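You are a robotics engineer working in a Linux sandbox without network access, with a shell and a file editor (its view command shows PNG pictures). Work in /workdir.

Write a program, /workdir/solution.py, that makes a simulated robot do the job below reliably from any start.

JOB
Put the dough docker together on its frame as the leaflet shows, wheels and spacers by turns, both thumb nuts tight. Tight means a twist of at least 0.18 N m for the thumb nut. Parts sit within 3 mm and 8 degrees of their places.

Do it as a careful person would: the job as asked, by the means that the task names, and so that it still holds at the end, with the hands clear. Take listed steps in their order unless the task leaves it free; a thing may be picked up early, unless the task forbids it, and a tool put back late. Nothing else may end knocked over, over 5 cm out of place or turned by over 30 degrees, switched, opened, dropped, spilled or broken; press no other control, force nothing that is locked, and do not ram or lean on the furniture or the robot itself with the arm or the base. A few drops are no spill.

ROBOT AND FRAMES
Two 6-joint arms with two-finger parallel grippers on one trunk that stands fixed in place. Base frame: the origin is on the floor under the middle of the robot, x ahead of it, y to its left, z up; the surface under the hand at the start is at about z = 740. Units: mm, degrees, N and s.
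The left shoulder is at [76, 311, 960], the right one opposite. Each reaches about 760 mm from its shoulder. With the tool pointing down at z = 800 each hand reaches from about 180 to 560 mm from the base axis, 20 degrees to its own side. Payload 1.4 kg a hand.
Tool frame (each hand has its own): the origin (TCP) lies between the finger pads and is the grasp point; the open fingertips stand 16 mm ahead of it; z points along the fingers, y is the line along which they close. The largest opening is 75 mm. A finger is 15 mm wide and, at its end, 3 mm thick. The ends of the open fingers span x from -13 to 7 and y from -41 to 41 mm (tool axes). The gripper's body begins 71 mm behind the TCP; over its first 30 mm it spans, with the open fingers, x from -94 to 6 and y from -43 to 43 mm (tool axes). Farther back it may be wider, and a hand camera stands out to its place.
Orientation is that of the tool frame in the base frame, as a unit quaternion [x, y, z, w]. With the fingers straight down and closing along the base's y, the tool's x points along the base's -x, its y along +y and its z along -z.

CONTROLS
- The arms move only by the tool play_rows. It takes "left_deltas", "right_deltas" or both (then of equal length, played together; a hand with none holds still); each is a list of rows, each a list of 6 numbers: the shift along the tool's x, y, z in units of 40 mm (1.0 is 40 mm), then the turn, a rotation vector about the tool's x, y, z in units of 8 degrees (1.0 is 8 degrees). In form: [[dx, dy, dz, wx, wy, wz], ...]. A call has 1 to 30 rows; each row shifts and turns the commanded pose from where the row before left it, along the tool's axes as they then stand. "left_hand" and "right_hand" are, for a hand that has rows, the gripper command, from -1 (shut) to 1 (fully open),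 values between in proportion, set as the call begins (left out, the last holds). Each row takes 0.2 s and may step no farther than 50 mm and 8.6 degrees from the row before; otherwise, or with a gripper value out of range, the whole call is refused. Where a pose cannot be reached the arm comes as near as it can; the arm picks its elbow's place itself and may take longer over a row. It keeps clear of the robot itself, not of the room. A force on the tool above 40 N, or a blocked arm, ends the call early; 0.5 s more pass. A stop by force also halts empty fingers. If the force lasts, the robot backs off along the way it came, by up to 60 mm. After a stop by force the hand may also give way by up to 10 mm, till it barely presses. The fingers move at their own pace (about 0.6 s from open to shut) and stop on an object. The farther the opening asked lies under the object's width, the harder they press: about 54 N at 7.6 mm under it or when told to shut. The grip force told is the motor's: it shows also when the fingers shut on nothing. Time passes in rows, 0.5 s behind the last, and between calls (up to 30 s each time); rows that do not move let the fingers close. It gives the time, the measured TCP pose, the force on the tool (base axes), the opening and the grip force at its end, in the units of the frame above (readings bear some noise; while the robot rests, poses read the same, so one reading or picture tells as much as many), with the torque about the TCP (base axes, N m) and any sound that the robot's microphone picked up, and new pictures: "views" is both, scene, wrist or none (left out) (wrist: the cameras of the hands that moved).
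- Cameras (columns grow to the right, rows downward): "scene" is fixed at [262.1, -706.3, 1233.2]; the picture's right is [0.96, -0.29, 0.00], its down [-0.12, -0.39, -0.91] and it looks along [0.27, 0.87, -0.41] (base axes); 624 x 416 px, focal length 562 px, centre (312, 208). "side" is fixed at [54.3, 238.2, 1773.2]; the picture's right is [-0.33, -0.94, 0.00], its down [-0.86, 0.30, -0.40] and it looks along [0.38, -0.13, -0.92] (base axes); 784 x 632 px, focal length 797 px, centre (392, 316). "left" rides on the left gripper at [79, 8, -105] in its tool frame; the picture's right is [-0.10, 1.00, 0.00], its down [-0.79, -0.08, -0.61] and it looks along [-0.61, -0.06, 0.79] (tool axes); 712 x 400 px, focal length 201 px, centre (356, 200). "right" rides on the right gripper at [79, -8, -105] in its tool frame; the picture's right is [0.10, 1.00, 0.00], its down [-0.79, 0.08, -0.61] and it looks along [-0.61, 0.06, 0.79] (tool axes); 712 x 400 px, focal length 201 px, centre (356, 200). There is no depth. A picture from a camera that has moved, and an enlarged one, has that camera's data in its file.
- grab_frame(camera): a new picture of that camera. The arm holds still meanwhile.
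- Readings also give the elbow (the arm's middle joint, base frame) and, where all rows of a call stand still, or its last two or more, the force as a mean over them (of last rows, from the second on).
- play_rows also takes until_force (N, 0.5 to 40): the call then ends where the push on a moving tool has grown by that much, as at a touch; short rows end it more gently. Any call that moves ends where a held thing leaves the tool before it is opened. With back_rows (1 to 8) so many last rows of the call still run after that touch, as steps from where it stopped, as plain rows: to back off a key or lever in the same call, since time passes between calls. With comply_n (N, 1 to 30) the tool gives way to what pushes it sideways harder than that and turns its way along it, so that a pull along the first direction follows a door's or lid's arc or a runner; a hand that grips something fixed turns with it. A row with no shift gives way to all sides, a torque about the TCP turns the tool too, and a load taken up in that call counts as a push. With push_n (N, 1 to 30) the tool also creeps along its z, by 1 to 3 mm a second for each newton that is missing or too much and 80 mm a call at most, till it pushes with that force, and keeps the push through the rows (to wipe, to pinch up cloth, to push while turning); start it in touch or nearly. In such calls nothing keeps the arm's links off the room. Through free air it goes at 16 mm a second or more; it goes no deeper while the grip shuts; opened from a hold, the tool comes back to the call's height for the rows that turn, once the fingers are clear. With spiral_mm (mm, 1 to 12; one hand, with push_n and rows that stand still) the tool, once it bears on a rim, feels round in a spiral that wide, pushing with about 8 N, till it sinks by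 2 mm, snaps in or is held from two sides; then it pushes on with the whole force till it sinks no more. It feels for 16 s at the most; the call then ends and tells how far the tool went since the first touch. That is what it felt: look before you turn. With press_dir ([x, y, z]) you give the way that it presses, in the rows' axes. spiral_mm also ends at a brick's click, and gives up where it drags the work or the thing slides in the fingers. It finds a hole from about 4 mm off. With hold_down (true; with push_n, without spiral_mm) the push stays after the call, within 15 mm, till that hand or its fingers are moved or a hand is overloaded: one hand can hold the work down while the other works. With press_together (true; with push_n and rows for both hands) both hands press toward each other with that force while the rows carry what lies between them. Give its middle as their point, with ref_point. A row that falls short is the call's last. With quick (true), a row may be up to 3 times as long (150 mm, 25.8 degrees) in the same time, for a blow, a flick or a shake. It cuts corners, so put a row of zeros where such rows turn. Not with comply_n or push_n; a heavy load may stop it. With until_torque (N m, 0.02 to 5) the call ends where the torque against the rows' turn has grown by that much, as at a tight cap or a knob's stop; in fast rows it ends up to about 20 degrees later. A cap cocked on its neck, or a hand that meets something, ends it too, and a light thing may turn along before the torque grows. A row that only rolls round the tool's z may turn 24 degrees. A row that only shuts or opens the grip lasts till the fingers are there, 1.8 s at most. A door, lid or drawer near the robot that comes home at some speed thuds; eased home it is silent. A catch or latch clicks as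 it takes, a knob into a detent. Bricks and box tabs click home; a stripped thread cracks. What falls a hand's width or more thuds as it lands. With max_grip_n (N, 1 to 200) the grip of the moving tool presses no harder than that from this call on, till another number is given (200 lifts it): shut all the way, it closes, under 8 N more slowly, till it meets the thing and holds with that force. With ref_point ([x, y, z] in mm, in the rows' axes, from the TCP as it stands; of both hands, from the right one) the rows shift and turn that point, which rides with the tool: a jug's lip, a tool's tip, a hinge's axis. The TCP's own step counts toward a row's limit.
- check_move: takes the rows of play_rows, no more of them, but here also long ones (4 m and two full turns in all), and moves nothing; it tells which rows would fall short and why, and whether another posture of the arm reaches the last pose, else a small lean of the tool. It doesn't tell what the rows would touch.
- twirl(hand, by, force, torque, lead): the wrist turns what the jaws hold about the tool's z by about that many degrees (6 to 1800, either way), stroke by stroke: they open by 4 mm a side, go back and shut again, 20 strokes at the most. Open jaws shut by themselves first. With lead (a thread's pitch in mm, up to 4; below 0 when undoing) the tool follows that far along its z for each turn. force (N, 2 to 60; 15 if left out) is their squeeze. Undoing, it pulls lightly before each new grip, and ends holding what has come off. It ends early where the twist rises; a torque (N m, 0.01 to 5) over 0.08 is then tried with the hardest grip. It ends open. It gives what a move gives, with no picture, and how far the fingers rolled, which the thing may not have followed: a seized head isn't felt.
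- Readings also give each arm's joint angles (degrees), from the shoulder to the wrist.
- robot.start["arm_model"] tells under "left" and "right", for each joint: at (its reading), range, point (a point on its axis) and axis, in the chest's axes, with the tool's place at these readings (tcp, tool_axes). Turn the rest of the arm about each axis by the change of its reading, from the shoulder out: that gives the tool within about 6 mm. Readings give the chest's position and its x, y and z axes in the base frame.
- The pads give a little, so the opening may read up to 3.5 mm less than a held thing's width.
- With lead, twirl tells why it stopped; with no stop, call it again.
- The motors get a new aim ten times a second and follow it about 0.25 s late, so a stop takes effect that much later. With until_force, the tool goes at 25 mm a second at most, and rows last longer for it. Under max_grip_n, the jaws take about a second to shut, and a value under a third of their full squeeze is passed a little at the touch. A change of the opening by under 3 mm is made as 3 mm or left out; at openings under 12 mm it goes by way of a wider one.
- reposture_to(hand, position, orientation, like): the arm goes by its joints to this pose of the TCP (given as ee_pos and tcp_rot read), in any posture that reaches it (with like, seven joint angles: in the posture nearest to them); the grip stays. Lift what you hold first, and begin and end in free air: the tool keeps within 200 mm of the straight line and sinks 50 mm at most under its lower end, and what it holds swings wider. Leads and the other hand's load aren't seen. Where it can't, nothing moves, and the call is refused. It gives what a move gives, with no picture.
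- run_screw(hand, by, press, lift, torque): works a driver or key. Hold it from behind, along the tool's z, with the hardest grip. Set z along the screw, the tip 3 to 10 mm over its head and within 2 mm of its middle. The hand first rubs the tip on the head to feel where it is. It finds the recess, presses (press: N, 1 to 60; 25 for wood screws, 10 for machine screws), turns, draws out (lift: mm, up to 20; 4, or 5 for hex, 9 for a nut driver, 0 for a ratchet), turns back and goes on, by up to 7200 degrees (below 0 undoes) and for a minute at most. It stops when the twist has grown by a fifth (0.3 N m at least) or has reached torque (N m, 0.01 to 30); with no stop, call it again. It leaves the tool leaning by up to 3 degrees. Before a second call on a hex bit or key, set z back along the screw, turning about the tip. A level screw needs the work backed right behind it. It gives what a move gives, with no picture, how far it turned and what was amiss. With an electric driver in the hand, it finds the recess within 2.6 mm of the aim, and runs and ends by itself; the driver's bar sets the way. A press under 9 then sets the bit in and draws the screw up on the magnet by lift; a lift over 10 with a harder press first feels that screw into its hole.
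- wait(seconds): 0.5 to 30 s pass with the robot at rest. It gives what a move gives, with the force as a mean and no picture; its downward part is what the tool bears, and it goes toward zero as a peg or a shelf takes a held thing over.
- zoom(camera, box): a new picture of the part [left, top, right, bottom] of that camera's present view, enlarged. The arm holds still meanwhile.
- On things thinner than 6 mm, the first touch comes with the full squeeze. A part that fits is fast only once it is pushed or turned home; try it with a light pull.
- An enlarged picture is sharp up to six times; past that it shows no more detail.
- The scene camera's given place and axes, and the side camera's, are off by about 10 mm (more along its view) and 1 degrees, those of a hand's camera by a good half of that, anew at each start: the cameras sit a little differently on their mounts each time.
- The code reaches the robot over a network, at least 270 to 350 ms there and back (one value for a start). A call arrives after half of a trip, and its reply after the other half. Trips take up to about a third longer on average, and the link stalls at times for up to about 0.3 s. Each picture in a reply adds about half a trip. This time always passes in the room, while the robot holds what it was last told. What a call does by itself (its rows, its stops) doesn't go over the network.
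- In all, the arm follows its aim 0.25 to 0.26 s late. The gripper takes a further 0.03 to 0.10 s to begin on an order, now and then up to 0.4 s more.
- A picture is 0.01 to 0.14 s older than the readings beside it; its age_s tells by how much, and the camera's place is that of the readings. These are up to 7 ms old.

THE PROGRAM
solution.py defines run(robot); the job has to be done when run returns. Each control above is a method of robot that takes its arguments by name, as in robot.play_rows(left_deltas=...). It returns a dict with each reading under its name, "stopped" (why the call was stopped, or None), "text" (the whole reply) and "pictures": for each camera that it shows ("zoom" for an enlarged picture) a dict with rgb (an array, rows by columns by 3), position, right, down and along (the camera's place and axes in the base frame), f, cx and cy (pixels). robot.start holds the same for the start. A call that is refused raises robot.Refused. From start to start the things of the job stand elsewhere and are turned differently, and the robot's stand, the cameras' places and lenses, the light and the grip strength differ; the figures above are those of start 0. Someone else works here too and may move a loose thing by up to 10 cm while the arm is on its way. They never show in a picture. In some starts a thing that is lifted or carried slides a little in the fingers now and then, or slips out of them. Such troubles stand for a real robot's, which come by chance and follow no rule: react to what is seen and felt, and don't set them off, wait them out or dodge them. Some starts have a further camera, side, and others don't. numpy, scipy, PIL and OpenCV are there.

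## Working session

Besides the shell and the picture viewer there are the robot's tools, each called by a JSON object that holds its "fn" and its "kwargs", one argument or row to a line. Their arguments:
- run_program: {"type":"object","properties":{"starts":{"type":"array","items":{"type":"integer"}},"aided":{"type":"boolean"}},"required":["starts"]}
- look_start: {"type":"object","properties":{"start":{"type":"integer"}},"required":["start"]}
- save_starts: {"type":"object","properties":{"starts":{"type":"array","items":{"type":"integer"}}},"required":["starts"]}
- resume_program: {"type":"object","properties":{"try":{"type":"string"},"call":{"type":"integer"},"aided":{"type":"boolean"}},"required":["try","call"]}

Start 0 reads:
time: 0.0
left_ee_pos: [258.5, 471.9, 994.0]
left_tcp_rot: [-0.001, 1.0, 0.008, 0.003]
left_ft_force: [-0.3, -0.5, -0.5]
left_wrist_torque: [0.0, 0.01, -0.01]
left_grip_width: 75.0
left_grasp_force: 0.0
left_joint angles: [-35.0, 4.8, 0.0, 96.3, 78.1, 90.6, -34.9]
left_elbow: [94.8, 324.0, 1223.0]
right_ee_pos: [311.6, -120.7, 994.0]
right_tcp_rot: [-0.003, 1.0, -0.002, 0.001]
right_ft_force: [-0.2, 0.5, 0.3]
right_wrist_torque: [0.0, 0.0, 0.04]
right_grip_width: 75.0
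right_grasp_force: 0.1
right_joint angles: [31.4, 16.5, 0.0, 82.5, 81.1, 90.3, 31.1]
right_elbow: [141.0, -251.1, 1213.1]
chest position: [0.0, 0.1, 960.0]
chest axes: [[1.0, 0.0004, 0.0], [-0.0004, 1.0, 0.0], [0.0, 0.0, 1.0]]
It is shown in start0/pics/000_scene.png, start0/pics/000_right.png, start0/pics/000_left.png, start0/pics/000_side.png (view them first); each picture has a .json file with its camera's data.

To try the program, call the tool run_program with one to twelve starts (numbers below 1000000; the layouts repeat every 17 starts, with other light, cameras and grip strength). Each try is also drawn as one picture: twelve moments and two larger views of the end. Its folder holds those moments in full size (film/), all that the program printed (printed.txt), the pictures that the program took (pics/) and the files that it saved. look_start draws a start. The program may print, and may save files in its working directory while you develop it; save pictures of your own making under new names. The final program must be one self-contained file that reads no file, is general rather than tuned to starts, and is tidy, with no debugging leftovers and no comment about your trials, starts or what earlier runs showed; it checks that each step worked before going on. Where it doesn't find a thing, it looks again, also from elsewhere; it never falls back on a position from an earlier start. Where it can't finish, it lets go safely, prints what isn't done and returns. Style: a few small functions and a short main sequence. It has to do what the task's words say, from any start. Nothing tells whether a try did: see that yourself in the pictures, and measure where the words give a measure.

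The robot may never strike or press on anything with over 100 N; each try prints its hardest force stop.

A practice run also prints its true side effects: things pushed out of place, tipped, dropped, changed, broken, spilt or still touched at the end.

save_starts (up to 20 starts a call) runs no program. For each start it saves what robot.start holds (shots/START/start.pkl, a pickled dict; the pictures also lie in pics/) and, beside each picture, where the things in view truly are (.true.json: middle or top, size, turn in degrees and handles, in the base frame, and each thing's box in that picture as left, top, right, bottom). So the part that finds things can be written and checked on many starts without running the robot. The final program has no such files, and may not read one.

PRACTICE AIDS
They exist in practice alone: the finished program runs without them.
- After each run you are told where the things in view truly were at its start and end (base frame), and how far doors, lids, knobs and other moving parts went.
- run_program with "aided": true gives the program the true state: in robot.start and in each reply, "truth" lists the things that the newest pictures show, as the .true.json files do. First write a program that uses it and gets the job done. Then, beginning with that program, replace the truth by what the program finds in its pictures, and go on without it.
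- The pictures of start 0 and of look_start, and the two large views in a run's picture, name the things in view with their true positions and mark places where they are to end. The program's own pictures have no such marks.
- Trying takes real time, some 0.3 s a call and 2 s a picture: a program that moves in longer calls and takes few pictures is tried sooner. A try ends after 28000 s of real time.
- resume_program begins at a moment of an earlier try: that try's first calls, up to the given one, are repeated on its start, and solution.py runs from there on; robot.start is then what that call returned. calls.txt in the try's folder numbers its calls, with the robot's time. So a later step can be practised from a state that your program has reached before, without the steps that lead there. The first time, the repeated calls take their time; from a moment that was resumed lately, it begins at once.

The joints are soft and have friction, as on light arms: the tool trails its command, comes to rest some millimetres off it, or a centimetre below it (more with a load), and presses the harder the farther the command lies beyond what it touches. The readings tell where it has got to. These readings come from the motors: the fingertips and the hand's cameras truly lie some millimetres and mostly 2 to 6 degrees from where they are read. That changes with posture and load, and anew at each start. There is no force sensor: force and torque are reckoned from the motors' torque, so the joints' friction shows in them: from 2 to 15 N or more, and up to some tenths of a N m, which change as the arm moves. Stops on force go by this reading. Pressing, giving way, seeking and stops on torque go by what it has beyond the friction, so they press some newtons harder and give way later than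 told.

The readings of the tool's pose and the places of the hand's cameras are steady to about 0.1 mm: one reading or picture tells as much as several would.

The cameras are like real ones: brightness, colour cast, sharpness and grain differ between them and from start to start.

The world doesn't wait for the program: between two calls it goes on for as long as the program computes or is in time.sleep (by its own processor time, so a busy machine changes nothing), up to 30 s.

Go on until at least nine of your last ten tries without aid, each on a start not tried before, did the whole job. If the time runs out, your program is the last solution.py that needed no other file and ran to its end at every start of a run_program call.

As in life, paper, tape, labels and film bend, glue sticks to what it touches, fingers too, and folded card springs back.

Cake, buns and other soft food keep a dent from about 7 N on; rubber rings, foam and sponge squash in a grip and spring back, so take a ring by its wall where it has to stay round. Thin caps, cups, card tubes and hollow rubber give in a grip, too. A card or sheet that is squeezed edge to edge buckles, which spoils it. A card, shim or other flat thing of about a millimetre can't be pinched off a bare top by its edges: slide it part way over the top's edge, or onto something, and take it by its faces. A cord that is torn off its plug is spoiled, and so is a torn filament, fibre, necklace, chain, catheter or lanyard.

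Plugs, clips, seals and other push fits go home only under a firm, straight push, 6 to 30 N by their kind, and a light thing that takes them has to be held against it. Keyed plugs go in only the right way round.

```bash
cd /workdir; ls -laR . | head -50; cat start0/pics/*.json; nproc; free -g; python3 --version
```

```text
.:
total 16
drwxr-xr-x  4 agent agent 4096 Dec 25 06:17 .
drwxr-xr-x 22 root  root  4096 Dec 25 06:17 ..
drwxr-xr-x  2 agent agent 4096 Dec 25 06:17 pics
drwxr-xr-x  3 agent agent 4096 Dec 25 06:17 start0

./pics:
total 8
drwxr-xr-x 2 agent agent 4096 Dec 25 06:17 .
drwxr-xr-x 4 agent agent 4096 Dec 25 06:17 ..

./start0:
total 12
drwxr-xr-x 3 agent agent 4096 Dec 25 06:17 .
drwxr-xr-x 4 agent agent 4096 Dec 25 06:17 ..
drwxr-xr-x 2 agent agent 4096 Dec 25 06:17 pics

./start0/pics:
total 1784
drwxr-xr-x 2 agent agent   4096 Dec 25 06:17 .
drwxr-xr-x 3 agent agent   4096 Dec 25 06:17 ..
-rw-r--r-- 1 agent agent    197 Jan  1  1970 000_left.json
-rw-r--r-- 1 agent agent 352202 Jan  1  1970 000_left.png
-rw-r--r-- 1 agent agent    197 Jan  1  1970 000_right.json
-rw-r--r-- 1 agent agent 374650 Jan  1  1970 000_right.png
-rw-r--r-- 1 agent agent    193 Jan  1  1970 000_scene.json
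-rw-r--r-- 1 agent agent 362270 Jan  1  1970 000_scene.png
-rw-r--r-- 1 agent agent    194 Jan  1  1970 000_side.json
-rw-r--r-- 1 agent agent 704561 Jan  1  1970 000_side.png
{"position": [179.2, 477.5, 1098.6], "right": [0.0958, 0.9952, 0.0158], "down": [0.7844, -0.0852, 0.6143], "along": [0.6128, -0.0465, -0.7889], "f": 201.1, "cx": 356.0, "cy": 200.0, "age_s": 0.031}{"position": [232.5, -127.8, 1099.4], "right": [-0.1014, 0.9948, -0.0047], "down": [0.7857, 0.083, 0.6129], "along": [0.6101, 0.0585, -0.7901], "f": 201.1, "cx": 356.0, "cy": 200.0, "age_s": 0.046}{"position": [262.1, -706.3, 1233.2], "right": [0.956, -0.2935, 0.0], "down": [-0.119, -0.3877, -0.914], "along": [0.2682, 0.8738, -0.4056], "f": 562.1, "cx": 312.0, "cy": 208.0, "age_s": 0.03}{"position": [54.3, 238.2, 1773.2], "right": [-0.327, -0.945, 0.0], "down": [-0.8648, 0.2992, -0.4033], "along": [0.3811, -0.1319, -0.9151], "f": 796.7, "cx": 392.0, "cy": 316.0, "age_s": 0.019}2
               total        used        free      shared  buff/cache   available
Mem:               3           0           3           0           0           3
Swap:              0           0           0
Python 3.13.15
```

View /workdir/start0/pics/000_scene.png

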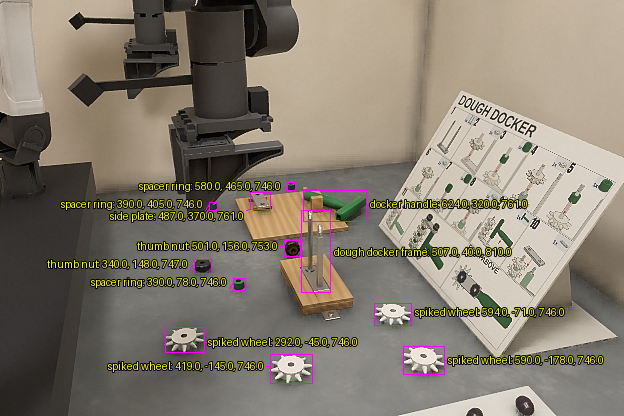

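View /workdir/start0/pics/000_right.png

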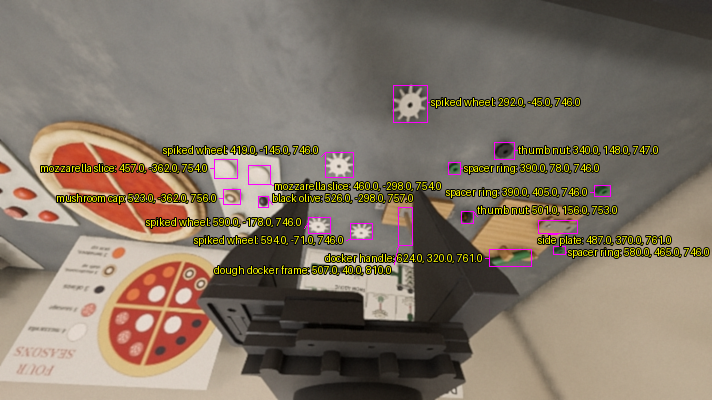

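View /workdir/start0/pics/000_left.png

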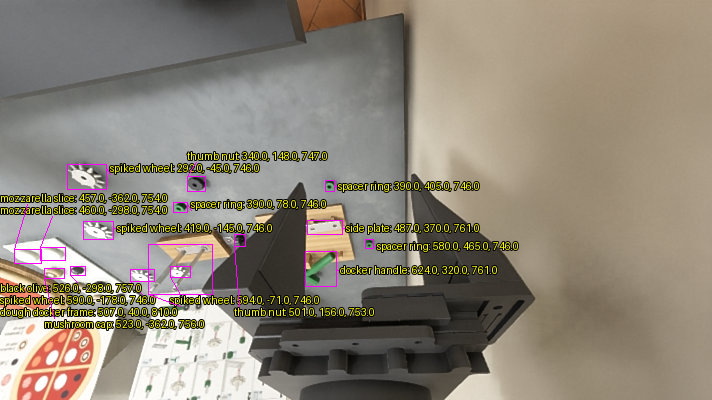

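View /workdir/start0/pics/000_side.png

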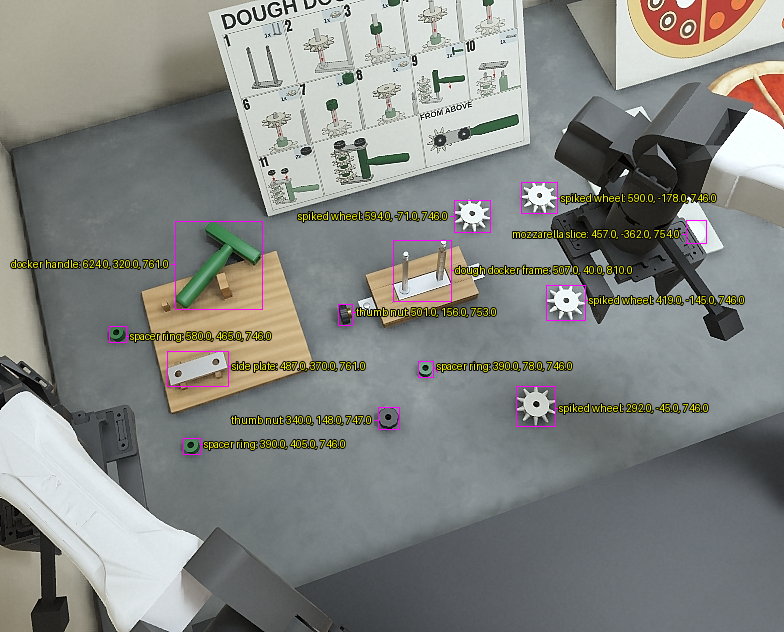

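{"fn": "save_starts", "kwargs": {
  "starts": [0,1,2,3,4,5,6,7,8,9,10,11,12,13,14,15,16]
}}

```text
shots/0: start.pkl, pics/000_scene.true.json, pics/000_right.true.json, pics/000_left.true.json, pics/000_side.true.json
shots/1: start.pkl, pics/000_scene.true.json, pics/000_right.true.json, pics/000_left.true.json, pics/000_side.true.json
shots/2: start.pkl, pics/000_scene.true.json, pics/000_right.true.json, pics/000_left.true.json, pics/000_side.true.json
shots/3: start.pkl, pics/000_scene.true.json, pics/000_right.true.json, pics/000_left.true.json, pics/000_side.true.json
shots/4: start.pkl, pics/000_scene.true.json, pics/000_right.true.json, pics/000_left.true.json, pics/000_side.true.json
shots/5: start.pkl, pics/000_scene.true.json, pics/000_right.true.json, pics/000_left.true.json, pics/000_side.true.json
shots/6: start.pkl, pics/000_scene.true.json, pics/000_right.true.json, pics/000_left.true.json, pics/000_side.true.json
shots/7: start.pkl, pics/000_scene.true.json, pics/000_right.true.json, pics/000_left.true.json, pics/000_side.true.json
shots/8: start.pkl, pics/000_scene.true.json, pics/000_right.true.json, pics/000_left.true.json, pics/000_side.true.json
shots/9: start.pkl, pics/000_scene.true.json, pics/000_right.true.json, pics/000_left.true.json, pics/000_side.true.json
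shots/10: start.pkl, pics/000_scene.true.json, pics/000_right.true.json, pics/000_left.true.json, pics/000_side.true.json
shots/11: start.pkl, pics/000_scene.true.json, pics/000_right.true.json, pics/000_left.true.json, pics/000_side.true.json
shots/12: start.pkl, pics/000_scene.true.json, pics/000_right.true.json, pics/000_left.true.json, pics/000_side.true.json
shots/13: start.pkl, pics/000_scene.true.json, pics/000_right.true.json, pics/000_left.true.json, pics/000_side.true.json
shots/14: start.pkl, pics/000_scene.true.json, pics/000_right.true.json, pics/000_left.true.json, pics/000_side.true.json
shots/15: start.pkl, pics/000_scene.true.json, pics/000_right.true.json, pics/000_left.true.json, pics/000_side.true.json
shots/16: start.pkl, pics/000_scene.true.json, pics/000_right.true.json, pics/000_left.true.json, pics/000_side.true.json
```

```bash
cd /workdir; ls shots shots/0 shots/0/pics; cat shots/0/pics/*side*.true.json
```

```text
shots:
0
1
10
11
12
13
14
15
16
2
3
4
5
6
7
8
9

shots/0:
pics
start.pkl

shots/0/pics:
000_left.json
000_left.png
000_left.true.json
000_right.json
000_right.png
000_right.true.json
000_scene.json
000_scene.png
000_scene.true.json
000_side.json
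000_side.png
000_side.true.json
{"time_s": 0.0, "things": [{"name": "spiked wheel", "centre": [292.0, -45.0, 746.0], "size": [55.0, 53.0, 12.0], "yaw": -132.0, "tilt": 0, "foot_top_z": [740.0, 752.0], "box": [516, 386, 555, 426]}, {"name": "spacer ring", "centre": [390.0, 78.0, 746.0], "size": [19.0, 18.0, 12.0], "yaw": 87.0, "tilt": 0, "foot_top_z": [740.0, 752.0], "box": [418, 361, 433, 377]}, {"name": "spiked wheel", "centre": [594.0, -71.0, 746.0], "size": [55.0, 53.0, 12.0], "yaw": 95.0, "tilt": 0, "foot_top_z": [740.0, 752.0], "box": [454, 200, 490, 232]}, {"name": "spacer ring", "centre": [390.0, 405.0, 746.0], "size": [19.0, 18.0, 12.0], "yaw": -1.0, "tilt": 0, "foot_top_z": [740.0, 752.0], "box": [183, 438, 200, 454]}, {"name": "spiked wheel", "centre": [419.0, -145.0, 746.0], "size": [55.0, 53.0, 12.0], "yaw": -114.0, "tilt": 0, "foot_top_z": [740.0, 752.0], "box": [546, 285, 585, 320]}, {"name": "spacer ring", "centre": [580.0, 465.0, 746.0], "size": [19.0, 18.0, 12.0], "yaw": -176.0, "tilt": 0, "foot_top_z": [740.0, 752.0], "box": [109, 326, 126, 342]}, {"name": "spiked wheel", "centre": [590.0, -178.0, 746.0], "size": [55.0, 53.0, 12.0], "yaw": 177.0, "tilt": 0, "foot_top_z": [740.0, 752.0], "box": [521, 182, 557, 213]}, {"name": "docker handle", "centre": [624.0, 320.0, 761.0], "size": [128.0, 23.0, 89.0], "yaw": 126.0, "tilt": 87, "foot_top_z": [747.0, 775.0], "box": [175, 221, 262, 309]}, {"name": "side plate", "centre": [487.0, 370.0, 761.0], "size": [78.0, 26.0, 5.0], "yaw": -90.0, "tilt": 0, "foot_top_z": [759.0, 764.0], "box": [167, 351, 228, 386]}, {"name": "thumb nut", "centre": [340.0, 148.0, 747.0], "size": [28.0, 27.0, 15.0], "yaw": -34.0, "tilt": 0, "foot_top_z": [740.0, 755.0], "box": [378, 407, 399, 429]}, {"name": "thumb nut", "centre": [501.0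, 156.0, 753.0], "size": [28.0, 27.0, 15.0], "yaw": 176.0, "tilt": 90, "foot_top_z": [734.0, 772.0], "box": [338, 304, 352, 325]}, {"name": "dough docker frame", "centre": [507.0, 40.0, 810.0], "size": [78.0, 26.0, 112.0], "yaw": -90.0, "tilt": 0, "foot_top_z": [754.0, 866.0], "box": [393, 240, 451, 301]}, {"name": "mozzarella slice", "centre": [460.0, -298.0, 754.0], "size": [38.0, 36.0, 13.0], "yaw": -30.0, "tilt": 0, "foot_top_z": [748.0, 761.0]}, {"name": "black olive", "centre": [526.0, -298.0, 757.0], "size": [25.0, 19.0, 18.0], "yaw": 7.0, "tilt": 0, "foot_top_z": [748.0, 766.0]}, {"name": "mozzarella slice", "centre": [457.0, -362.0, 754.0], "size": [38.0, 36.0, 13.0], "yaw": 30.0, "tilt": 0, "foot_top_z": [748.0, 761.0], "box": [686, 220, 706, 243]}, {"name": "mushroom cap", "centre": [523.0, -362.0, 756.0], "size": [32.0, 31.0, 16.0], "yaw": 67.0, "tilt": 0, "foot_top_z": [748.0, 763.0]}]}
```

```bash
cd /workdir; cat > dump.py <<'E'
import json,glob,pickle
for s in range(17):
    seen={}
    for f in sorted(glob.glob(f'shots/{s}/pics/*.true.json')):
        for t in json.load(open(f))['things']:
            seen[(t['name'],tuple(t.get('centre',t.get('top',[]))))]=t
    print('--- start',s)
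    for k in sorted(seen):
        t=seen[k]
        if any(w in t['name'] for w in ['wheel','spacer','docker','plate','nut']):
            print('  ',t['name'],t.get('centre'),t['size'],'yaw',t['yaw'],'tilt',t['tilt'],t['foot_top_z'], {k:v for k,v in t.items() if k not in ('name','centre','size','yaw','tilt','foot_top_z','box')} or '')
    print('   other:',sorted(set(k[0] for k in seen if not any(w in k[0] for w in ['wheel','spacer','docker','plate','nut']))))
E
python3 dump.py; python3 -c "
import pickle
d=pickle.load(open('shots/0/start.pkl','rb'))
for k,v in d.items():
    if k!='pictures': print(k,':',v)
print({k:{a:(b if a!='rgb' else b.shape) for a,b in v.items()} for k,v in d['pictures'].items()})
"
```

```text
--- start 0
   docker handle [624.0, 320.0, 761.0] [128.0, 23.0, 89.0] yaw 126.0 tilt 87 [747.0, 775.0] 
   dough docker frame [507.0, 40.0, 810.0] [78.0, 26.0, 112.0] yaw -90.0 tilt 0 [754.0, 866.0] 
   side plate [487.0, 370.0, 761.0] [78.0, 26.0, 5.0] yaw -90.0 tilt 0 [759.0, 764.0] 
   spacer ring [390.0, 78.0, 746.0] [19.0, 18.0, 12.0] yaw 87.0 tilt 0 [740.0, 752.0] 
   spacer ring [390.0, 405.0, 746.0] [19.0, 18.0, 12.0] yaw -1.0 tilt 0 [740.0, 752.0] 
   spacer ring [580.0, 465.0, 746.0] [19.0, 18.0, 12.0] yaw -176.0 tilt 0 [740.0, 752.0] 
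   spiked wheel [292.0, -45.0, 746.0] [55.0, 53.0, 12.0] yaw -132.0 tilt 0 [740.0, 752.0] 
   spiked wheel [419.0, -145.0, 746.0] [55.0, 53.0, 12.0] yaw -114.0 tilt 0 [740.0, 752.0] 
   spiked wheel [590.0, -178.0, 746.0] [55.0, 53.0, 12.0] yaw 177.0 tilt 0 [740.0, 752.0] 
   spiked wheel [594.0, -71.0, 746.0] [55.0, 53.0, 12.0] yaw 95.0 tilt 0 [740.0, 752.0] 
   thumb nut [340.0, 148.0, 747.0] [28.0, 27.0, 15.0] yaw -34.0 tilt 0 [740.0, 755.0] 
   thumb nut [501.0, 156.0, 753.0] [28.0, 27.0, 15.0] yaw 176.0 tilt 90 [734.0, 772.0] 
   other: ['black olive', 'mozzarella slice', 'mushroom cap']
--- start 1
   docker handle [526.0, 334.0, 763.0] [128.0, 23.0, 89.0] yaw -111.0 tilt 90 [738.0, 788.0] 
   dough docker frame [507.0, -60.0, 810.0] [78.0, 26.0, 112.0] yaw -90.0 tilt 0 [754.0, 866.0] 
   side plate [391.0, 314.0, 761.0] [78.0, 26.0, 5.0] yaw -102.0 tilt 0 [759.0, 764.0] 
   spacer ring [304.0, -47.0, 746.0] [19.0, 18.0, 12.0] yaw 149.0 tilt 0 [740.0, 752.0] 
   spacer ring [433.0, -5.0, 746.0] [19.0, 18.0, 12.0] yaw 70.0 tilt 0 [740.0, 752.0] 
   spacer ring [624.0, 259.0, 746.0] [19.0, 18.0, 12.0] yaw 94.0 tilt 0 [740.0, 752.0] 
   spiked wheel [381.0, -155.0, 746.0] [55.0, 53.0, 12.0] yaw 104.0 tilt 0 [740.0, 752.0] 
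   spiked wheel [477.0, -257.0, 746.0] [55.0, 53.0, 12.0] yaw 18.0 tilt 0 [740.0, 752.0] 
   spiked wheel [563.0, -255.0, 746.0] [55.0, 53.0, 12.0] yaw 71.0 tilt 0 [740.0, 752.0] 
   spiked wheel [629.0, -4.0, 746.0] [55.0, 53.0, 12.0] yaw 73.0 tilt 0 [740.0, 752.0] 
   thumb nut [320.0, 237.0, 752.0] [28.0, 27.0, 15.0] yaw -128.0 tilt 45 [733.0, 771.0] 
   thumb nut [434.0, 254.0, 757.0] [28.0, 27.0, 15.0] yaw 144.0 tilt 0 [750.0, 765.0] 
   other: ['black olive', 'mozzarella slice', 'parts board']
--- start 2
   docker handle [382.0, 111.0, 751.0] [128.0, 23.0, 89.0] yaw 93.0 tilt 87 [738.0, 765.0] 
   dough docker frame [507.0, -60.0, 810.0] [78.0, 26.0, 112.0] yaw -90.0 tilt 0 [754.0, 866.0] 
   side plate [511.0, 289.0, 761.0] [78.0, 26.0, 5.0] yaw -95.0 tilt 0 [759.0, 764.0] 
   spacer ring [400.0, -190.0, 746.0] [19.0, 18.0, 12.0] yaw -151.0 tilt 0 [740.0, 752.0] 
   spacer ring [513.0, -270.0, 746.0] [19.0, 18.0, 12.0] yaw -109.0 tilt 0 [740.0, 752.0] 
   spacer ring [604.0, 17.0, 746.0] [19.0, 18.0, 12.0] yaw 113.0 tilt 0 [740.0, 752.0] 
   spiked wheel [378.0, -121.0, 746.0] [55.0, 53.0, 12.0] yaw 34.0 tilt 0 [740.0, 752.0] 
   spiked wheel [432.0, -298.0, 746.0] [55.0, 53.0, 12.0] yaw -140.0 tilt 0 [740.0, 752.0] 
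   spiked wheel [597.0, -309.0, 746.0] [55.0, 53.0, 12.0] yaw -87.0 tilt 0 [740.0, 752.0] 
   spiked wheel [636.0, -166.0, 746.0] [55.0, 53.0, 12.0] yaw 154.0 tilt 0 [740.0, 752.0] 
   thumb nut [348.0, 297.0, 747.0] [28.0, 27.0, 15.0] yaw -174.0 tilt 0 [740.0, 755.0] 
   thumb nut [557.0, 214.0, 757.0] [28.0, 27.0, 15.0] yaw -159.0 tilt 0 [750.0, 765.0] 
   other: ['black olive', 'mozzarella slice', 'parts board']
--- start 3
   docker handle [637.0, 100.0, 751.0] [128.0, 23.0, 89.0] yaw 65.0 tilt 87 [738.0, 765.0] 
   dough docker frame [507.0, -60.0, 810.0] [78.0, 26.0, 112.0] yaw -90.0 tilt 0 [754.0, 866.0] 
   side plate [501.0, 283.0, 761.0] [78.0, 26.0, 5.0] yaw -99.0 tilt 0 [759.0, 764.0] 
   spacer ring [419.0, 16.0, 746.0] [19.0, 18.0, 12.0] yaw 146.0 tilt 0 [740.0, 752.0] 
   spacer ring [615.0, -182.0, 746.0] [19.0, 18.0, 12.0] yaw 146.0 tilt 0 [740.0, 752.0] 
   spacer ring [639.0, -227.0, 746.0] [19.0, 18.0, 12.0] yaw -132.0 tilt 0 [740.0, 752.0] 
   spiked wheel [331.0, -166.0, 746.0] [55.0, 53.0, 12.0] yaw 169.0 tilt 0 [740.0, 752.0] 
   spiked wheel [412.0, -171.0, 746.0] [55.0, 53.0, 12.0] yaw 179.0 tilt 0 [740.0, 752.0] 
   spiked wheel [535.0, -211.0, 746.0] [55.0, 53.0, 12.0] yaw 5.0 tilt 0 [740.0, 752.0] 
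   spiked wheel [597.0, -295.0, 746.0] [55.0, 53.0, 12.0] yaw -73.0 tilt 0 [740.0, 752.0] 
   thumb nut [364.0, 242.0, 747.0] [28.0, 27.0, 15.0] yaw -34.0 tilt 0 [740.0, 755.0] 
   thumb nut [520.0, 204.0, 757.0] [28.0, 27.0, 15.0] yaw 159.0 tilt 0 [750.0, 765.0] 
   other: ['black olive', 'mozzarella slice', 'parts board']
--- start 4
   docker handle [610.0, 356.0, 758.0] [128.0, 23.0, 89.0] yaw 26.0 tilt 76 [729.0, 787.0] 
   dough docker frame [557.0, -60.0, 810.0] [78.0, 26.0, 112.0] yaw -90.0 tilt 0 [754.0, 866.0] 
   side plate [511.0, 302.0, 761.0] [78.0, 26.0, 5.0] yaw -97.0 tilt 0 [759.0, 764.0] 
   spacer ring [391.0, -4.0, 746.0] [19.0, 18.0, 12.0] yaw 166.0 tilt 0 [740.0, 752.0] 
   spacer ring [427.0, -53.0, 746.0] [19.0, 18.0, 12.0] yaw 103.0 tilt 0 [740.0, 752.0] 
   spacer ring [477.0, -61.0, 746.0] [19.0, 18.0, 12.0] yaw -40.0 tilt 0 [740.0, 752.0] 
   spiked wheel [428.0, -165.0, 746.0] [55.0, 53.0, 12.0] yaw -108.0 tilt 0 [740.0, 752.0] 
   spiked wheel [536.0, -289.0, 746.0] [55.0, 53.0, 12.0] yaw 178.0 tilt 0 [740.0, 752.0] 
   spiked wheel [684.0, -203.0, 746.0] [55.0, 53.0, 12.0] yaw -2.0 tilt 0 [740.0, 752.0] 
   spiked wheel [686.0, -309.0, 746.0] [55.0, 53.0, 12.0] yaw 177.0 tilt 0 [740.0, 752.0] 
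   thumb nut [450.0, 151.0, 753.0] [28.0, 27.0, 15.0] yaw 44.0 tilt 51 [734.0, 771.0] 
   thumb nut [518.0, 99.0, 747.0] [28.0, 27.0, 15.0] yaw -107.0 tilt 0 [740.0, 755.0] 
   other: ['parts board']
--- start 5
   docker handle [464.0, 178.0, 761.0] [128.0, 23.0, 89.0] yaw 140.0 tilt 81 [743.0, 780.0] 
   dough docker frame [507.0, -60.0, 810.0] [78.0, 26.0, 112.0] yaw -90.0 tilt 0 [754.0, 866.0] 
   side plate [508.0, 317.0, 761.0] [78.0, 26.0, 5.0] yaw -99.0 tilt 0 [759.0, 764.0] 
   spacer ring [357.0, 136.0, 746.0] [19.0, 18.0, 12.0] yaw -63.0 tilt 0 [740.0, 752.0] 
   spacer ring [506.0, -227.0, 746.0] [19.0, 18.0, 12.0] yaw -54.0 tilt 0 [740.0, 752.0] 
   spacer ring [657.0, -149.0, 746.0] [19.0, 18.0, 12.0] yaw 22.0 tilt 0 [740.0, 752.0] 
   spiked wheel [321.0, -226.0, 746.0] [55.0, 53.0, 12.0] yaw 145.0 tilt 0 [740.0, 752.0] 
   spiked wheel [361.0, -49.0, 746.0] [55.0, 53.0, 12.0] yaw 100.0 tilt 0 [740.0, 752.0] 
   spiked wheel [573.0, -205.0, 746.0] [55.0, 53.0, 12.0] yaw 100.0 tilt 0 [740.0, 752.0] 
   spiked wheel [658.0, -295.0, 746.0] [55.0, 53.0, 12.0] yaw 96.0 tilt 0 [740.0, 752.0] 
   thumb nut [541.0, 86.0, 747.0] [28.0, 27.0, 15.0] yaw -148.0 tilt 0 [740.0, 755.0] 
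   thumb nut [599.0, 27.0, 747.0] [28.0, 27.0, 15.0] yaw -73.0 tilt 0 [740.0, 755.0] 
   other: ['black olive', 'mozzarella slice', 'mushroom cap']
--- start 6
   docker handle [510.0, 246.0, 761.0] [128.0, 23.0, 89.0] yaw 64.0 tilt 87 [747.0, 775.0] 
   dough docker frame [507.0, -60.0, 810.0] [78.0, 26.0, 112.0] yaw -90.0 tilt 0 [754.0, 866.0] 
   side plate [464.0, 263.0, 761.0] [78.0, 26.0, 5.0] yaw -90.0 tilt 0 [759.0, 764.0] 
   spacer ring [416.0, -68.0, 746.0] [19.0, 18.0, 12.0] yaw -25.0 tilt 0 [740.0, 752.0] 
   spacer ring [569.0, -7.0, 746.0] [19.0, 18.0, 12.0] yaw -107.0 tilt 0 [740.0, 752.0] 
   spacer ring [679.0, -55.0, 746.0] [19.0, 18.0, 12.0] yaw 174.0 tilt 0 [740.0, 752.0] 
   spiked wheel [323.0, -268.0, 746.0] [55.0, 53.0, 12.0] yaw -116.0 tilt 0 [740.0, 752.0] 
   spiked wheel [404.0, -139.0, 746.0] [55.0, 53.0, 12.0] yaw 17.0 tilt 0 [740.0, 752.0] 
   spiked wheel [522.0, -273.0, 746.0] [55.0, 53.0, 12.0] yaw 124.0 tilt 0 [740.0, 752.0] 
   spiked wheel [636.0, -130.0, 746.0] [55.0, 53.0, 12.0] yaw -119.0 tilt 0 [740.0, 752.0] 
   thumb nut [432.0, 68.0, 747.0] [28.0, 27.0, 15.0] yaw 65.0 tilt 0 [740.0, 755.0] 
   thumb nut [492.0, 168.0, 757.0] [28.0, 27.0, 15.0] yaw -96.0 tilt 0 [750.0, 765.0] 
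   other: ['black olive', 'mozzarella slice', 'parts board']
--- start 7
   docker handle [570.0, 326.0, 761.0] [128.0, 23.0, 89.0] yaw 14.0 tilt 87 [747.0, 775.0] 
   dough docker frame [507.0, -60.0, 810.0] [78.0, 26.0, 112.0] yaw -90.0 tilt 0 [754.0, 866.0] 
   side plate [430.0, 326.0, 761.0] [78.0, 26.0, 5.0] yaw -90.0 tilt 0 [759.0, 764.0] 
   spacer ring [354.0, 138.0, 746.0] [19.0, 18.0, 12.0] yaw -153.0 tilt 0 [740.0, 752.0] 
   spacer ring [406.0, 17.0, 746.0] [19.0, 18.0, 12.0] yaw 134.0 tilt 0 [740.0, 752.0] 
   spacer ring [509.0, 103.0, 746.0] [19.0, 18.0, 12.0] yaw 147.0 tilt 0 [740.0, 752.0] 
   spiked wheel [349.0, -296.0, 746.0] [55.0, 53.0, 12.0] yaw 124.0 tilt 0 [740.0, 752.0] 
   spiked wheel [367.0, -127.0, 746.0] [55.0, 53.0, 12.0] yaw -43.0 tilt 0 [740.0, 752.0] 
   spiked wheel [450.0, -247.0, 746.0] [55.0, 53.0, 12.0] yaw 158.0 tilt 0 [740.0, 752.0] 
   spiked wheel [609.0, -175.0, 746.0] [55.0, 53.0, 12.0] yaw 36.0 tilt 0 [740.0, 752.0] 
   thumb nut [414.0, 66.0, 747.0] [28.0, 27.0, 15.0] yaw 50.0 tilt 0 [740.0, 755.0] 
   thumb nut [616.0, -62.0, 747.0] [28.0, 27.0, 15.0] yaw -125.0 tilt 0 [740.0, 755.0] 
   other: ['black olive', 'mozzarella slice', 'parts board']
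--- start 8
   docker handle [362.0, 160.0, 761.0] [128.0, 23.0, 89.0] yaw 179.0 tilt 84 [746.0, 777.0] 
   dough docker frame [507.0, -60.0, 810.0] [78.0, 26.0, 112.0] yaw -90.0 tilt 0 [754.0, 866.0] 
   side plate [366.0, 285.0, 761.0] [78.0, 26.0, 5.0] yaw -91.0 tilt 0 [759.0, 764.0] 
   spacer ring [417.0, 63.0, 746.0] [19.0, 18.0, 12.0] yaw 108.0 tilt 0 [740.0, 752.0] 
   spacer ring [446.0, -88.0, 746.0] [19.0, 18.0, 12.0] yaw -117.0 tilt 0 [740.0, 752.0] 
   spacer ring [641.0, 250.0, 746.0] [19.0, 18.0, 12.0] yaw -155.0 tilt 0 [740.0, 752.0] 
   spiked wheel [360.0, -81.0, 746.0] [55.0, 53.0, 12.0] yaw 14.0 tilt 0 [740.0, 752.0] 
   spiked wheel [423.0, -210.0, 746.0] [55.0, 53.0, 12.0] yaw -129.0 tilt 0 [740.0, 752.0] 
   spiked wheel [548.0, -274.0, 746.0] [55.0, 53.0, 12.0] yaw -44.0 tilt 0 [740.0, 752.0] 
   spiked wheel [613.0, -19.0, 746.0] [55.0, 53.0, 12.0] yaw 45.0 tilt 0 [740.0, 752.0] 
   thumb nut [381.0, 202.0, 757.0] [28.0, 27.0, 15.0] yaw 158.0 tilt 0 [750.0, 765.0] 
   thumb nut [414.0, 254.0, 757.0] [28.0, 27.0, 15.0] yaw 104.0 tilt 0 [750.0, 765.0] 
   other: ['black olive', 'mozzarella slice', 'parts board']
--- start 9
   docker handle [689.0, 10.0, 751.0] [128.0, 23.0, 89.0] yaw 92.0 tilt 87 [738.0, 765.0] 
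   dough docker frame [557.0, -10.0, 810.0] [78.0, 26.0, 112.0] yaw -90.0 tilt 0 [754.0, 866.0] 
   side plate [524.0, 307.0, 761.0] [78.0, 26.0, 5.0] yaw -87.0 tilt 0 [759.0, 764.0] 
   spacer ring [589.0, 441.0, 746.0] [19.0, 18.0, 12.0] yaw 177.0 tilt 0 [740.0, 752.0] 
   spacer ring [685.0, 111.0, 746.0] [19.0, 18.0, 12.0] yaw -82.0 tilt 0 [740.0, 752.0] 
   spacer ring [765.0, 206.0, 746.0] [19.0, 18.0, 12.0] yaw -82.0 tilt 0 [740.0, 752.0] 
   spiked wheel [340.0, -190.0, 746.0] [55.0, 53.0, 12.0] yaw 133.0 tilt 0 [740.0, 752.0] 
   spiked wheel [414.0, -96.0, 746.0] [55.0, 53.0, 12.0] yaw 27.0 tilt 0 [740.0, 752.0] 
   spiked wheel [536.0, -155.0, 746.0] [55.0, 53.0, 12.0] yaw 96.0 tilt 0 [740.0, 752.0] 
   spiked wheel [551.0, -236.0, 746.0] [55.0, 53.0, 12.0] yaw -62.0 tilt 0 [740.0, 752.0] 
   thumb nut [475.0, 204.0, 753.0] [28.0, 27.0, 15.0] yaw -128.0 tilt 56 [733.0, 773.0] 
   thumb nut [568.0, 224.0, 757.0] [28.0, 27.0, 15.0] yaw -113.0 tilt 0 [750.0, 765.0] 
   other: ['black olive', 'mozzarella slice', 'parts board']
--- start 10
   docker handle [591.0, 90.0, 760.0] [128.0, 23.0, 89.0] yaw 58.0 tilt 90 [738.0, 782.0] 
   dough docker frame [507.0, -60.0, 810.0] [78.0, 26.0, 112.0] yaw -90.0 tilt 0 [754.0, 866.0] 
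   side plate [528.0, 262.0, 761.0] [78.0, 26.0, 5.0] yaw -98.0 tilt 0 [759.0, 764.0] 
   spacer ring [289.0, 212.0, 746.0] [19.0, 18.0, 12.0] yaw 174.0 tilt 0 [740.0, 752.0] 
   spacer ring [580.0, 347.0, 746.0] [19.0, 18.0, 12.0] yaw -32.0 tilt 0 [740.0, 752.0] 
   spacer ring [616.0, 31.0, 746.0] [19.0, 18.0, 12.0] yaw -141.0 tilt 0 [740.0, 752.0] 
   spiked wheel [373.0, -129.0, 746.0] [55.0, 53.0, 12.0] yaw 169.0 tilt 0 [740.0, 752.0] 
   spiked wheel [460.0, -261.0, 746.0] [55.0, 53.0, 12.0] yaw 114.0 tilt 0 [740.0, 752.0] 
   spiked wheel [574.0, -245.0, 746.0] [55.0, 53.0, 12.0] yaw 30.0 tilt 0 [740.0, 752.0] 
   spiked wheel [636.0, -103.0, 746.0] [55.0, 53.0, 12.0] yaw 80.0 tilt 0 [740.0, 752.0] 
   thumb nut [355.0, 187.0, 747.0] [28.0, 27.0, 15.0] yaw -46.0 tilt 0 [740.0, 755.0] 
   thumb nut [542.0, 164.0, 757.0] [28.0, 27.0, 15.0] yaw -5.0 tilt 0 [750.0, 765.0] 
   other: ['black olive', 'mozzarella slice', 'mushroom cap']
--- start 11
   docker handle [570.0, 364.0, 760.0] [128.0, 23.0, 89.0] yaw -100.0 tilt 90 [738.0, 782.0] 
   dough docker frame [557.0, -10.0, 810.0] [78.0, 26.0, 112.0] yaw -90.0 tilt 0 [754.0, 866.0] 
   side plate [503.0, 302.0, 761.0] [78.0, 26.0, 5.0] yaw -89.0 tilt 0 [759.0, 764.0] 
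   spacer ring [438.0, -23.0, 746.0] [19.0, 18.0, 12.0] yaw -55.0 tilt 0 [740.0, 752.0] 
   spacer ring [462.0, 40.0, 746.0] [19.0, 18.0, 12.0] yaw -131.0 tilt 0 [740.0, 752.0] 
   spacer ring [704.0, 179.0, 746.0] [19.0, 18.0, 12.0] yaw 107.0 tilt 0 [740.0, 752.0] 
   spiked wheel [374.0, -254.0, 746.0] [55.0, 53.0, 12.0] yaw 86.0 tilt 0 [740.0, 752.0] 
   spiked wheel [515.0, -138.0, 746.0] [55.0, 53.0, 12.0] yaw -106.0 tilt 0 [740.0, 752.0] 
   spiked wheel [566.0, -246.0, 746.0] [55.0, 53.0, 12.0] yaw 171.0 tilt 0 [740.0, 752.0] 
   spiked wheel [629.0, -149.0, 746.0] [55.0, 53.0, 12.0] yaw -62.0 tilt 0 [740.0, 752.0] 
   thumb nut [388.0, -8.0, 747.0] [28.0, 27.0, 15.0] yaw -22.0 tilt 0 [740.0, 755.0] 
   thumb nut [507.0, 177.0, 757.0] [28.0, 27.0, 15.0] yaw 61.0 tilt 0 [750.0, 765.0] 
   other: ['black olive', 'mozzarella slice', 'parts board']
--- start 12
   docker handle [350.0, 179.0, 751.0] [128.0, 23.0, 89.0] yaw -43.0 tilt 87 [738.0, 765.0] 
   dough docker frame [507.0, 40.0, 810.0] [78.0, 26.0, 112.0] yaw -90.0 tilt 0 [754.0, 866.0] 
   side plate [523.0, 363.0, 761.0] [78.0, 26.0, 5.0] yaw -99.0 tilt 0 [759.0, 764.0] 
   spacer ring [444.0, 74.0, 746.0] [19.0, 18.0, 12.0] yaw 67.0 tilt 0 [740.0, 752.0] 
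   spacer ring [477.0, -96.0, 746.0] [19.0, 18.0, 12.0] yaw 42.0 tilt 0 [740.0, 752.0] 
   spacer ring [606.0, 52.0, 746.0] [19.0, 18.0, 12.0] yaw 109.0 tilt 0 [740.0, 752.0] 
   spiked wheel [357.0, -35.0, 746.0] [55.0, 53.0, 12.0] yaw -158.0 tilt 0 [740.0, 752.0] 
   spiked wheel [401.0, -159.0, 746.0] [55.0, 53.0, 12.0] yaw -111.0 tilt 0 [740.0, 752.0] 
   spiked wheel [618.0, -62.0, 746.0] [55.0, 53.0, 12.0] yaw 175.0 tilt 0 [740.0, 752.0] 
   spiked wheel [740.0, -158.0, 746.0] [55.0, 53.0, 12.0] yaw 101.0 tilt 0 [740.0, 752.0] 
   thumb nut [395.0, 343.0, 747.0] [28.0, 27.0, 15.0] yaw 18.0 tilt 0 [740.0, 755.0] 
   thumb nut [577.0, 218.0, 757.0] [28.0, 27.0, 15.0] yaw 150.0 tilt 0 [750.0, 765.0] 
   other: ['black olive', 'mozzarella slice', 'mushroom cap']
--- start 13
   docker handle [647.0, 93.0, 755.0] [128.0, 23.0, 89.0] yaw 57.0 tilt 79 [731.0, 778.0] 
   dough docker frame [507.0, -60.0, 810.0] [78.0, 26.0, 112.0] yaw -90.0 tilt 0 [754.0, 866.0] 
   side plate [479.0, 274.0, 761.0] [78.0, 26.0, 5.0] yaw -89.0 tilt 0 [759.0, 764.0] 
   spacer ring [435.0, -28.0, 746.0] [19.0, 18.0, 12.0] yaw 176.0 tilt 0 [740.0, 752.0] 
   spacer ring [523.0, 383.0, 746.0] [19.0, 18.0, 12.0] yaw -99.0 tilt 0 [740.0, 752.0] 
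   spacer ring [634.0, 28.0, 746.0] [19.0, 18.0, 12.0] yaw -44.0 tilt 0 [740.0, 752.0] 
   spiked wheel [402.0, -178.0, 746.0] [55.0, 53.0, 12.0] yaw -32.0 tilt 0 [740.0, 752.0] 
   spiked wheel [531.0, -294.0, 746.0] [55.0, 53.0, 12.0] yaw 91.0 tilt 0 [740.0, 752.0] 
   spiked wheel [568.0, -199.0, 746.0] [55.0, 53.0, 12.0] yaw 14.0 tilt 0 [740.0, 752.0] 
   spiked wheel [605.0, -85.0, 746.0] [55.0, 53.0, 12.0] yaw -175.0 tilt 0 [740.0, 752.0] 
   thumb nut [413.0, 67.0, 747.0] [28.0, 27.0, 15.0] yaw -131.0 tilt 0 [740.0, 755.0] 
   thumb nut [535.0, 146.0, 757.0] [28.0, 27.0, 15.0] yaw -92.0 tilt 0 [750.0, 765.0] 
   other: ['black olive', 'mozzarella slice', 'parts board']
--- start 14
   docker handle [447.0, -1.0, 751.0] [128.0, 23.0, 89.0] yaw -95.0 tilt 87 [738.0, 765.0] 
   dough docker frame [507.0, -60.0, 810.0] [78.0, 26.0, 112.0] yaw -90.0 tilt 0 [754.0, 866.0] 
   side plate [524.0, 290.0, 761.0] [78.0, 26.0, 5.0] yaw -93.0 tilt 0 [759.0, 764.0] 
   spacer ring [342.0, 114.0, 746.0] [19.0, 18.0, 12.0] yaw -157.0 tilt 0 [740.0, 752.0] 
   spacer ring [424.0, 12.0, 746.0] [19.0, 18.0, 12.0] yaw 45.0 tilt 0 [740.0, 752.0] 
   spacer ring [593.0, -210.0, 746.0] [19.0, 18.0, 12.0] yaw -81.0 tilt 0 [740.0, 752.0] 
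   spiked wheel [418.0, -282.0, 746.0] [55.0, 53.0, 12.0] yaw -90.0 tilt 0 [740.0, 752.0] 
   spiked wheel [472.0, -190.0, 746.0] [55.0, 53.0, 12.0] yaw 58.0 tilt 0 [740.0, 752.0] 
   spiked wheel [589.0, -289.0, 746.0] [55.0, 53.0, 12.0] yaw 159.0 tilt 0 [740.0, 752.0] 
   spiked wheel [621.0, -124.0, 746.0] [55.0, 53.0, 12.0] yaw 121.0 tilt 0 [740.0, 752.0] 
   thumb nut [323.0, 274.0, 747.0] [28.0, 27.0, 15.0] yaw 120.0 tilt 0 [740.0, 755.0] 
   thumb nut [572.0, 253.0, 757.0] [28.0, 27.0, 15.0] yaw 55.0 tilt 0 [750.0, 765.0] 
   other: ['mozzarella slice', 'mushroom cap', 'parts board']
--- start 15
   docker handle [634.0, -46.0, 760.0] [128.0, 23.0, 89.0] yaw -85.0 tilt 90 [738.0, 783.0] 
   dough docker frame [507.0, -60.0, 810.0] [78.0, 26.0, 112.0] yaw -90.0 tilt 0 [754.0, 866.0] 
   side plate [364.0, 307.0, 761.0] [78.0, 26.0, 5.0] yaw -93.0 tilt 0 [759.0, 764.0] 
   spacer ring [522.0, 72.0, 746.0] [19.0, 18.0, 12.0] yaw -177.0 tilt 0 [740.0, 752.0] 
   spacer ring [555.0, -200.0, 746.0] [19.0, 18.0, 12.0] yaw -178.0 tilt 0 [740.0, 752.0] 
   spacer ring [636.0, -74.0, 746.0] [19.0, 18.0, 12.0] yaw -141.0 tilt 0 [740.0, 752.0] 
   spiked wheel [450.0, -184.0, 746.0] [55.0, 53.0, 12.0] yaw 123.0 tilt 0 [740.0, 752.0] 
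   spiked wheel [456.0, -271.0, 746.0] [55.0, 53.0, 12.0] yaw 107.0 tilt 0 [740.0, 752.0] 
   spiked wheel [580.0, -264.0, 746.0] [55.0, 53.0, 12.0] yaw 3.0 tilt 0 [740.0, 752.0] 
   spiked wheel [636.0, -182.0, 746.0] [55.0, 53.0, 12.0] yaw -110.0 tilt 0 [740.0, 752.0] 
   thumb nut [389.0, 70.0, 747.0] [28.0, 27.0, 15.0] yaw -52.0 tilt 0 [740.0, 755.0] 
   thumb nut [441.0, 115.0, 747.0] [28.0, 27.0, 15.0] yaw -179.0 tilt 0 [740.0, 755.0] 
   other: ['black olive', 'mozzarella slice', 'parts board']
--- start 16
   docker handle [602.0, 28.0, 751.0] [128.0, 23.0, 89.0] yaw 95.0 tilt 87 [738.0, 765.0] 
   dough docker frame [507.0, -60.0, 810.0] [78.0, 26.0, 112.0] yaw -90.0 tilt 0 [754.0, 866.0] 
   side plate [391.0, 230.0, 761.0] [78.0, 26.0, 5.0] yaw -88.0 tilt 0 [759.0, 764.0] 
   spacer ring [586.0, -8.0, 746.0] [19.0, 18.0, 12.0] yaw -153.0 tilt 0 [740.0, 752.0] 
   spacer ring [590.0, 181.0, 746.0] [19.0, 18.0, 12.0] yaw 129.0 tilt 0 [740.0, 752.0] 
   spacer ring [608.0, 328.0, 746.0] [19.0, 18.0, 12.0] yaw -133.0 tilt 0 [740.0, 752.0] 
   spiked wheel [332.0, -243.0, 746.0] [55.0, 53.0, 12.0] yaw 19.0 tilt 0 [740.0, 752.0] 
   spiked wheel [385.0, -140.0, 746.0] [55.0, 53.0, 12.0] yaw 175.0 tilt 0 [740.0, 752.0] 
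   spiked wheel [528.0, -229.0, 746.0] [55.0, 53.0, 12.0] yaw 151.0 tilt 0 [740.0, 752.0] 
   spiked wheel [624.0, -135.0, 746.0] [55.0, 53.0, 12.0] yaw -34.0 tilt 0 [740.0, 752.0] 
   thumb nut [363.0, -68.0, 747.0] [28.0, 27.0, 15.0] yaw -152.0 tilt 0 [740.0, 755.0] 
   thumb nut [507.0, 40.0, 749.0] [28.0, 27.0, 15.0] yaw -176.0 tilt 14 [738.0, 760.0] 
   other: ['black olive', 'mozzarella slice', 'parts board']
stopped : None
text : time: 0.0
left_ee_pos: [258.5, 471.9, 994.0]
left_tcp_rot: [-0.001, 1.0, 0.008, 0.003]
left_ft_force: [-0.3, -0.5, -0.5]
left_wrist_torque: [0.0, 0.01, -0.01]
left_grip_width: 75.0
left_grasp_force: 0.0
left_joint angles: [-35.0, 4.8, 0.0, 96.3, 78.1, 90.6, -34.9]
left_elbow: [94.8, 324.0, 1223.0]
right_ee_pos: [311.6, -120.7, 994.0]
right_tcp_rot: [-0.003, 1.0, -0.002, 0.001]
right_ft_force: [-0.2, 0.5, 0.3]
right_wrist_torque: [0.0, 0.0, 0.04]
right_grip_width: 75.0
right_grasp_force: 0.1
right_joint angles: [31.4, 16.5, 0.0, 82.5, 81.1, 90.3, 31.1]
right_elbow: [141.0, -251.1, 1213.1]
chest position: [0.0, 0.1, 960.0]
chest axes: [[1.0, 0.0004, 0.0], [-0.0004, 1.0, 0.0], [0.0, 0.0, 1.0]]
time : 0.0
left_ee_pos : [258.5, 471.9, 994.0]
left_tcp_rot : [-0.001, 1.0, 0.008, 0.003]
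left_ft_force : [-0.3, -0.5, -0.5]
left_wrist_torque : [0.0, 0.01, -0.01]
left_grip_width : 75.0
left_grasp_force : 0.0
left_joint angles : [-35.0, 4.8, 0.0, 96.3, 78.1, 90.6, -34.9]
left_elbow : [94.8, 324.0, 1223.0]
right_ee_pos : [311.6, -120.7, 994.0]
right_tcp_rot : [-0.003, 1.0, -0.002, 0.001]
right_ft_force : [-0.2, 0.5, 0.3]
right_wrist_torque : [0.0, 0.0, 0.04]
right_grip_width : 75.0
right_grasp_force : 0.1
right_joint angles : [31.4, 16.5, 0.0, 82.5, 81.1, 90.3, 31.1]
right_elbow : [141.0, -251.1, 1213.1]
chest position : [0.0, 0.1, 960.0]
chest axes : [[1.0, 0.0004, 0.0], [-0.0004, 1.0, 0.0], [0.0, 0.0, 1.0]]
arm_model : {'left': {'at': [-34.97, 4.84, 0.0, 96.32, 78.1, 90.58, -34.86], 'range': [[-148.0, 173.0], [-88.0, 118.0], [0.0, 0.0], [2.0, 175.0], [-88.0, 88.0], [2.0, 178.0], [-118.0, 118.0]], 'point': [[60.0, 300.0, -40.9], [76.4, 311.4, 0.0], [76.4, 311.4, 0.0], [94.7, 324.2, 263.1], [301.1, 468.6, 274.5], [334.3, 491.8, 201.1], [302.1, 469.7, 165.2]], 'axis': [[0.0, 0.0, -1.0], [-0.5731, 0.8195, 0.0], [0.0, 0.0, 0.0], [-0.5731, 0.8195, 0.0], [-0.5731, 0.8195, 0.0], [0.8194, 0.5731, 0.013], [-0.0048, -0.0158, 0.9999]], 'slides': [False, False, False, False, False, False, False], 'tcp': [258.7, 471.7, 34.0], 'tool_axes': [[-1.0, -0.0019, -0.0048], [-0.002, 0.9999, 0.0158], [0.0048, 0.0158, -0.9999]]}, 'right': {'at': [31.37, 16.46, 0.0, 82.47, 81.11, 90.26, 31.14], 'range': [[-148.0, 173.0], [-88.0, 118.0], [0.0, 0.0], [2.0, 175.0], [-88.0, 88.0], [2.0, 178.0], [-118.0, 118.0]], 'point': [[60.0, -300.0, -40.9], [77.1, -289.6, 0.0], [77.1, -289.6, 0.0], [140.9, -250.6, 253.2], [355.5, -119.8, 274.4], [389.2, -99.3, 200.4], [355.6, -120.0, 165.1]], 'axis': [[0.0, 0.0, 1.0], [-0.5206, 0.8538, 0.0], [0.0, 0.0, 0.0], [-0.5206, 0.8538, 0.0], [-0.5206, 0.8538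, 0.0], [-0.8538, -0.5206, 0.0007], [0.0018, -0.0043, -1.0]], 'slides': [False, False, False, False, False, False, False], 'tcp': [311.8, -120.7, 34.0], 'tool_axes': [[-1.0, -0.004, -0.0018], [-0.004, 1.0, -0.0043], [0.0018, -0.0043, -1.0]]}}
{'scene': {'position': array([ 262.1, -706.3, 1233.2]), 'right': array([ 0.956 , -0.2935,  0.    ]), 'down': array([-0.119 , -0.3877, -0.914 ]), 'along': array([ 0.2682,  0.8738, -0.4056]), 'f': 562.1, 'cx': 312.0, 'cy': 208.0, 'age_s': 0.03, 'rgb': (416, 624, 3)}, 'right': {'position': array([ 232.5, -127.8, 1099.4]), 'right': array([-0.1014,  0.9948, -0.0047]), 'down': array([0.7857, 0.083 , 0.6129]), 'along': array([ 0.6101,  0.0585, -0.7901]), 'f': 201.1, 'cx': 356.0, 'cy': 200.0, 'age_s': 0.046, 'rgb': (400, 712, 3)}, 'left': {'position': array([ 179.2,  477.5, 1098.6]), 'right': array([0.0958, 0.9952, 0.0158]), 'down': array([ 0.7844, -0.0852,  0.6143]), 'along': array([ 0.6128, -0.0465, -0.7889]), 'f': 201.1, 'cx': 356.0, 'cy': 200.0, 'age_s': 0.031, 'rgb': (400, 712, 3)}, 'side': {'position': array([  54.3,  238.2, 1773.2]), 'right': array([-0.327, -0.945,  0.   ]), 'down': array([-0.8648,  0.2992, -0.4033]), 'along': array([ 0.3811, -0.1319, -0.9151]), 'f': 796.7, 'cx': 392.0, 'cy': 316.0, 'age_s': 0.019, 'rgb': (632, 784, 3)}}
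```

```bash
cd /workdir; python3 -c "
from PIL import Image
import glob
for cam in ['scene','side']:
    ims=[Image.open(f'shots/{s}/pics/000_{cam}.png').convert('RGB') for s in range(17)]
    print([i.size for i in ims])
    W,H=(520,347) if cam=='scene' else (520,420)
    for part,rng in enumerate([range(0,9),range(9,17)]):
        M=Image.new('RGB',(W*3,H*3))
        for k,s in enumerate(rng): M.paste(ims[s].resize((W,H)),((k%3)*W,(k//3)*H))
        M.save(f'm_{cam}{part}.png')
"
```

```text
[(624, 416), (624, 416), (624, 416), (624, 416), (624, 416), (624, 416), (624, 416), (624, 416), (624, 416), (624, 416), (624, 416), (624, 416), (624, 416), (624, 416), (624, 416), (624, 416), (624, 416)]
[(784, 632), (784, 632), (784, 632), (784, 632), (784, 632), (784, 632), (784, 632), (784, 632), (784, 632), (784, 632), (784, 632), (784, 632), (784, 632), (784, 632), (784, 632), (784, 632), (784, 632)]
```

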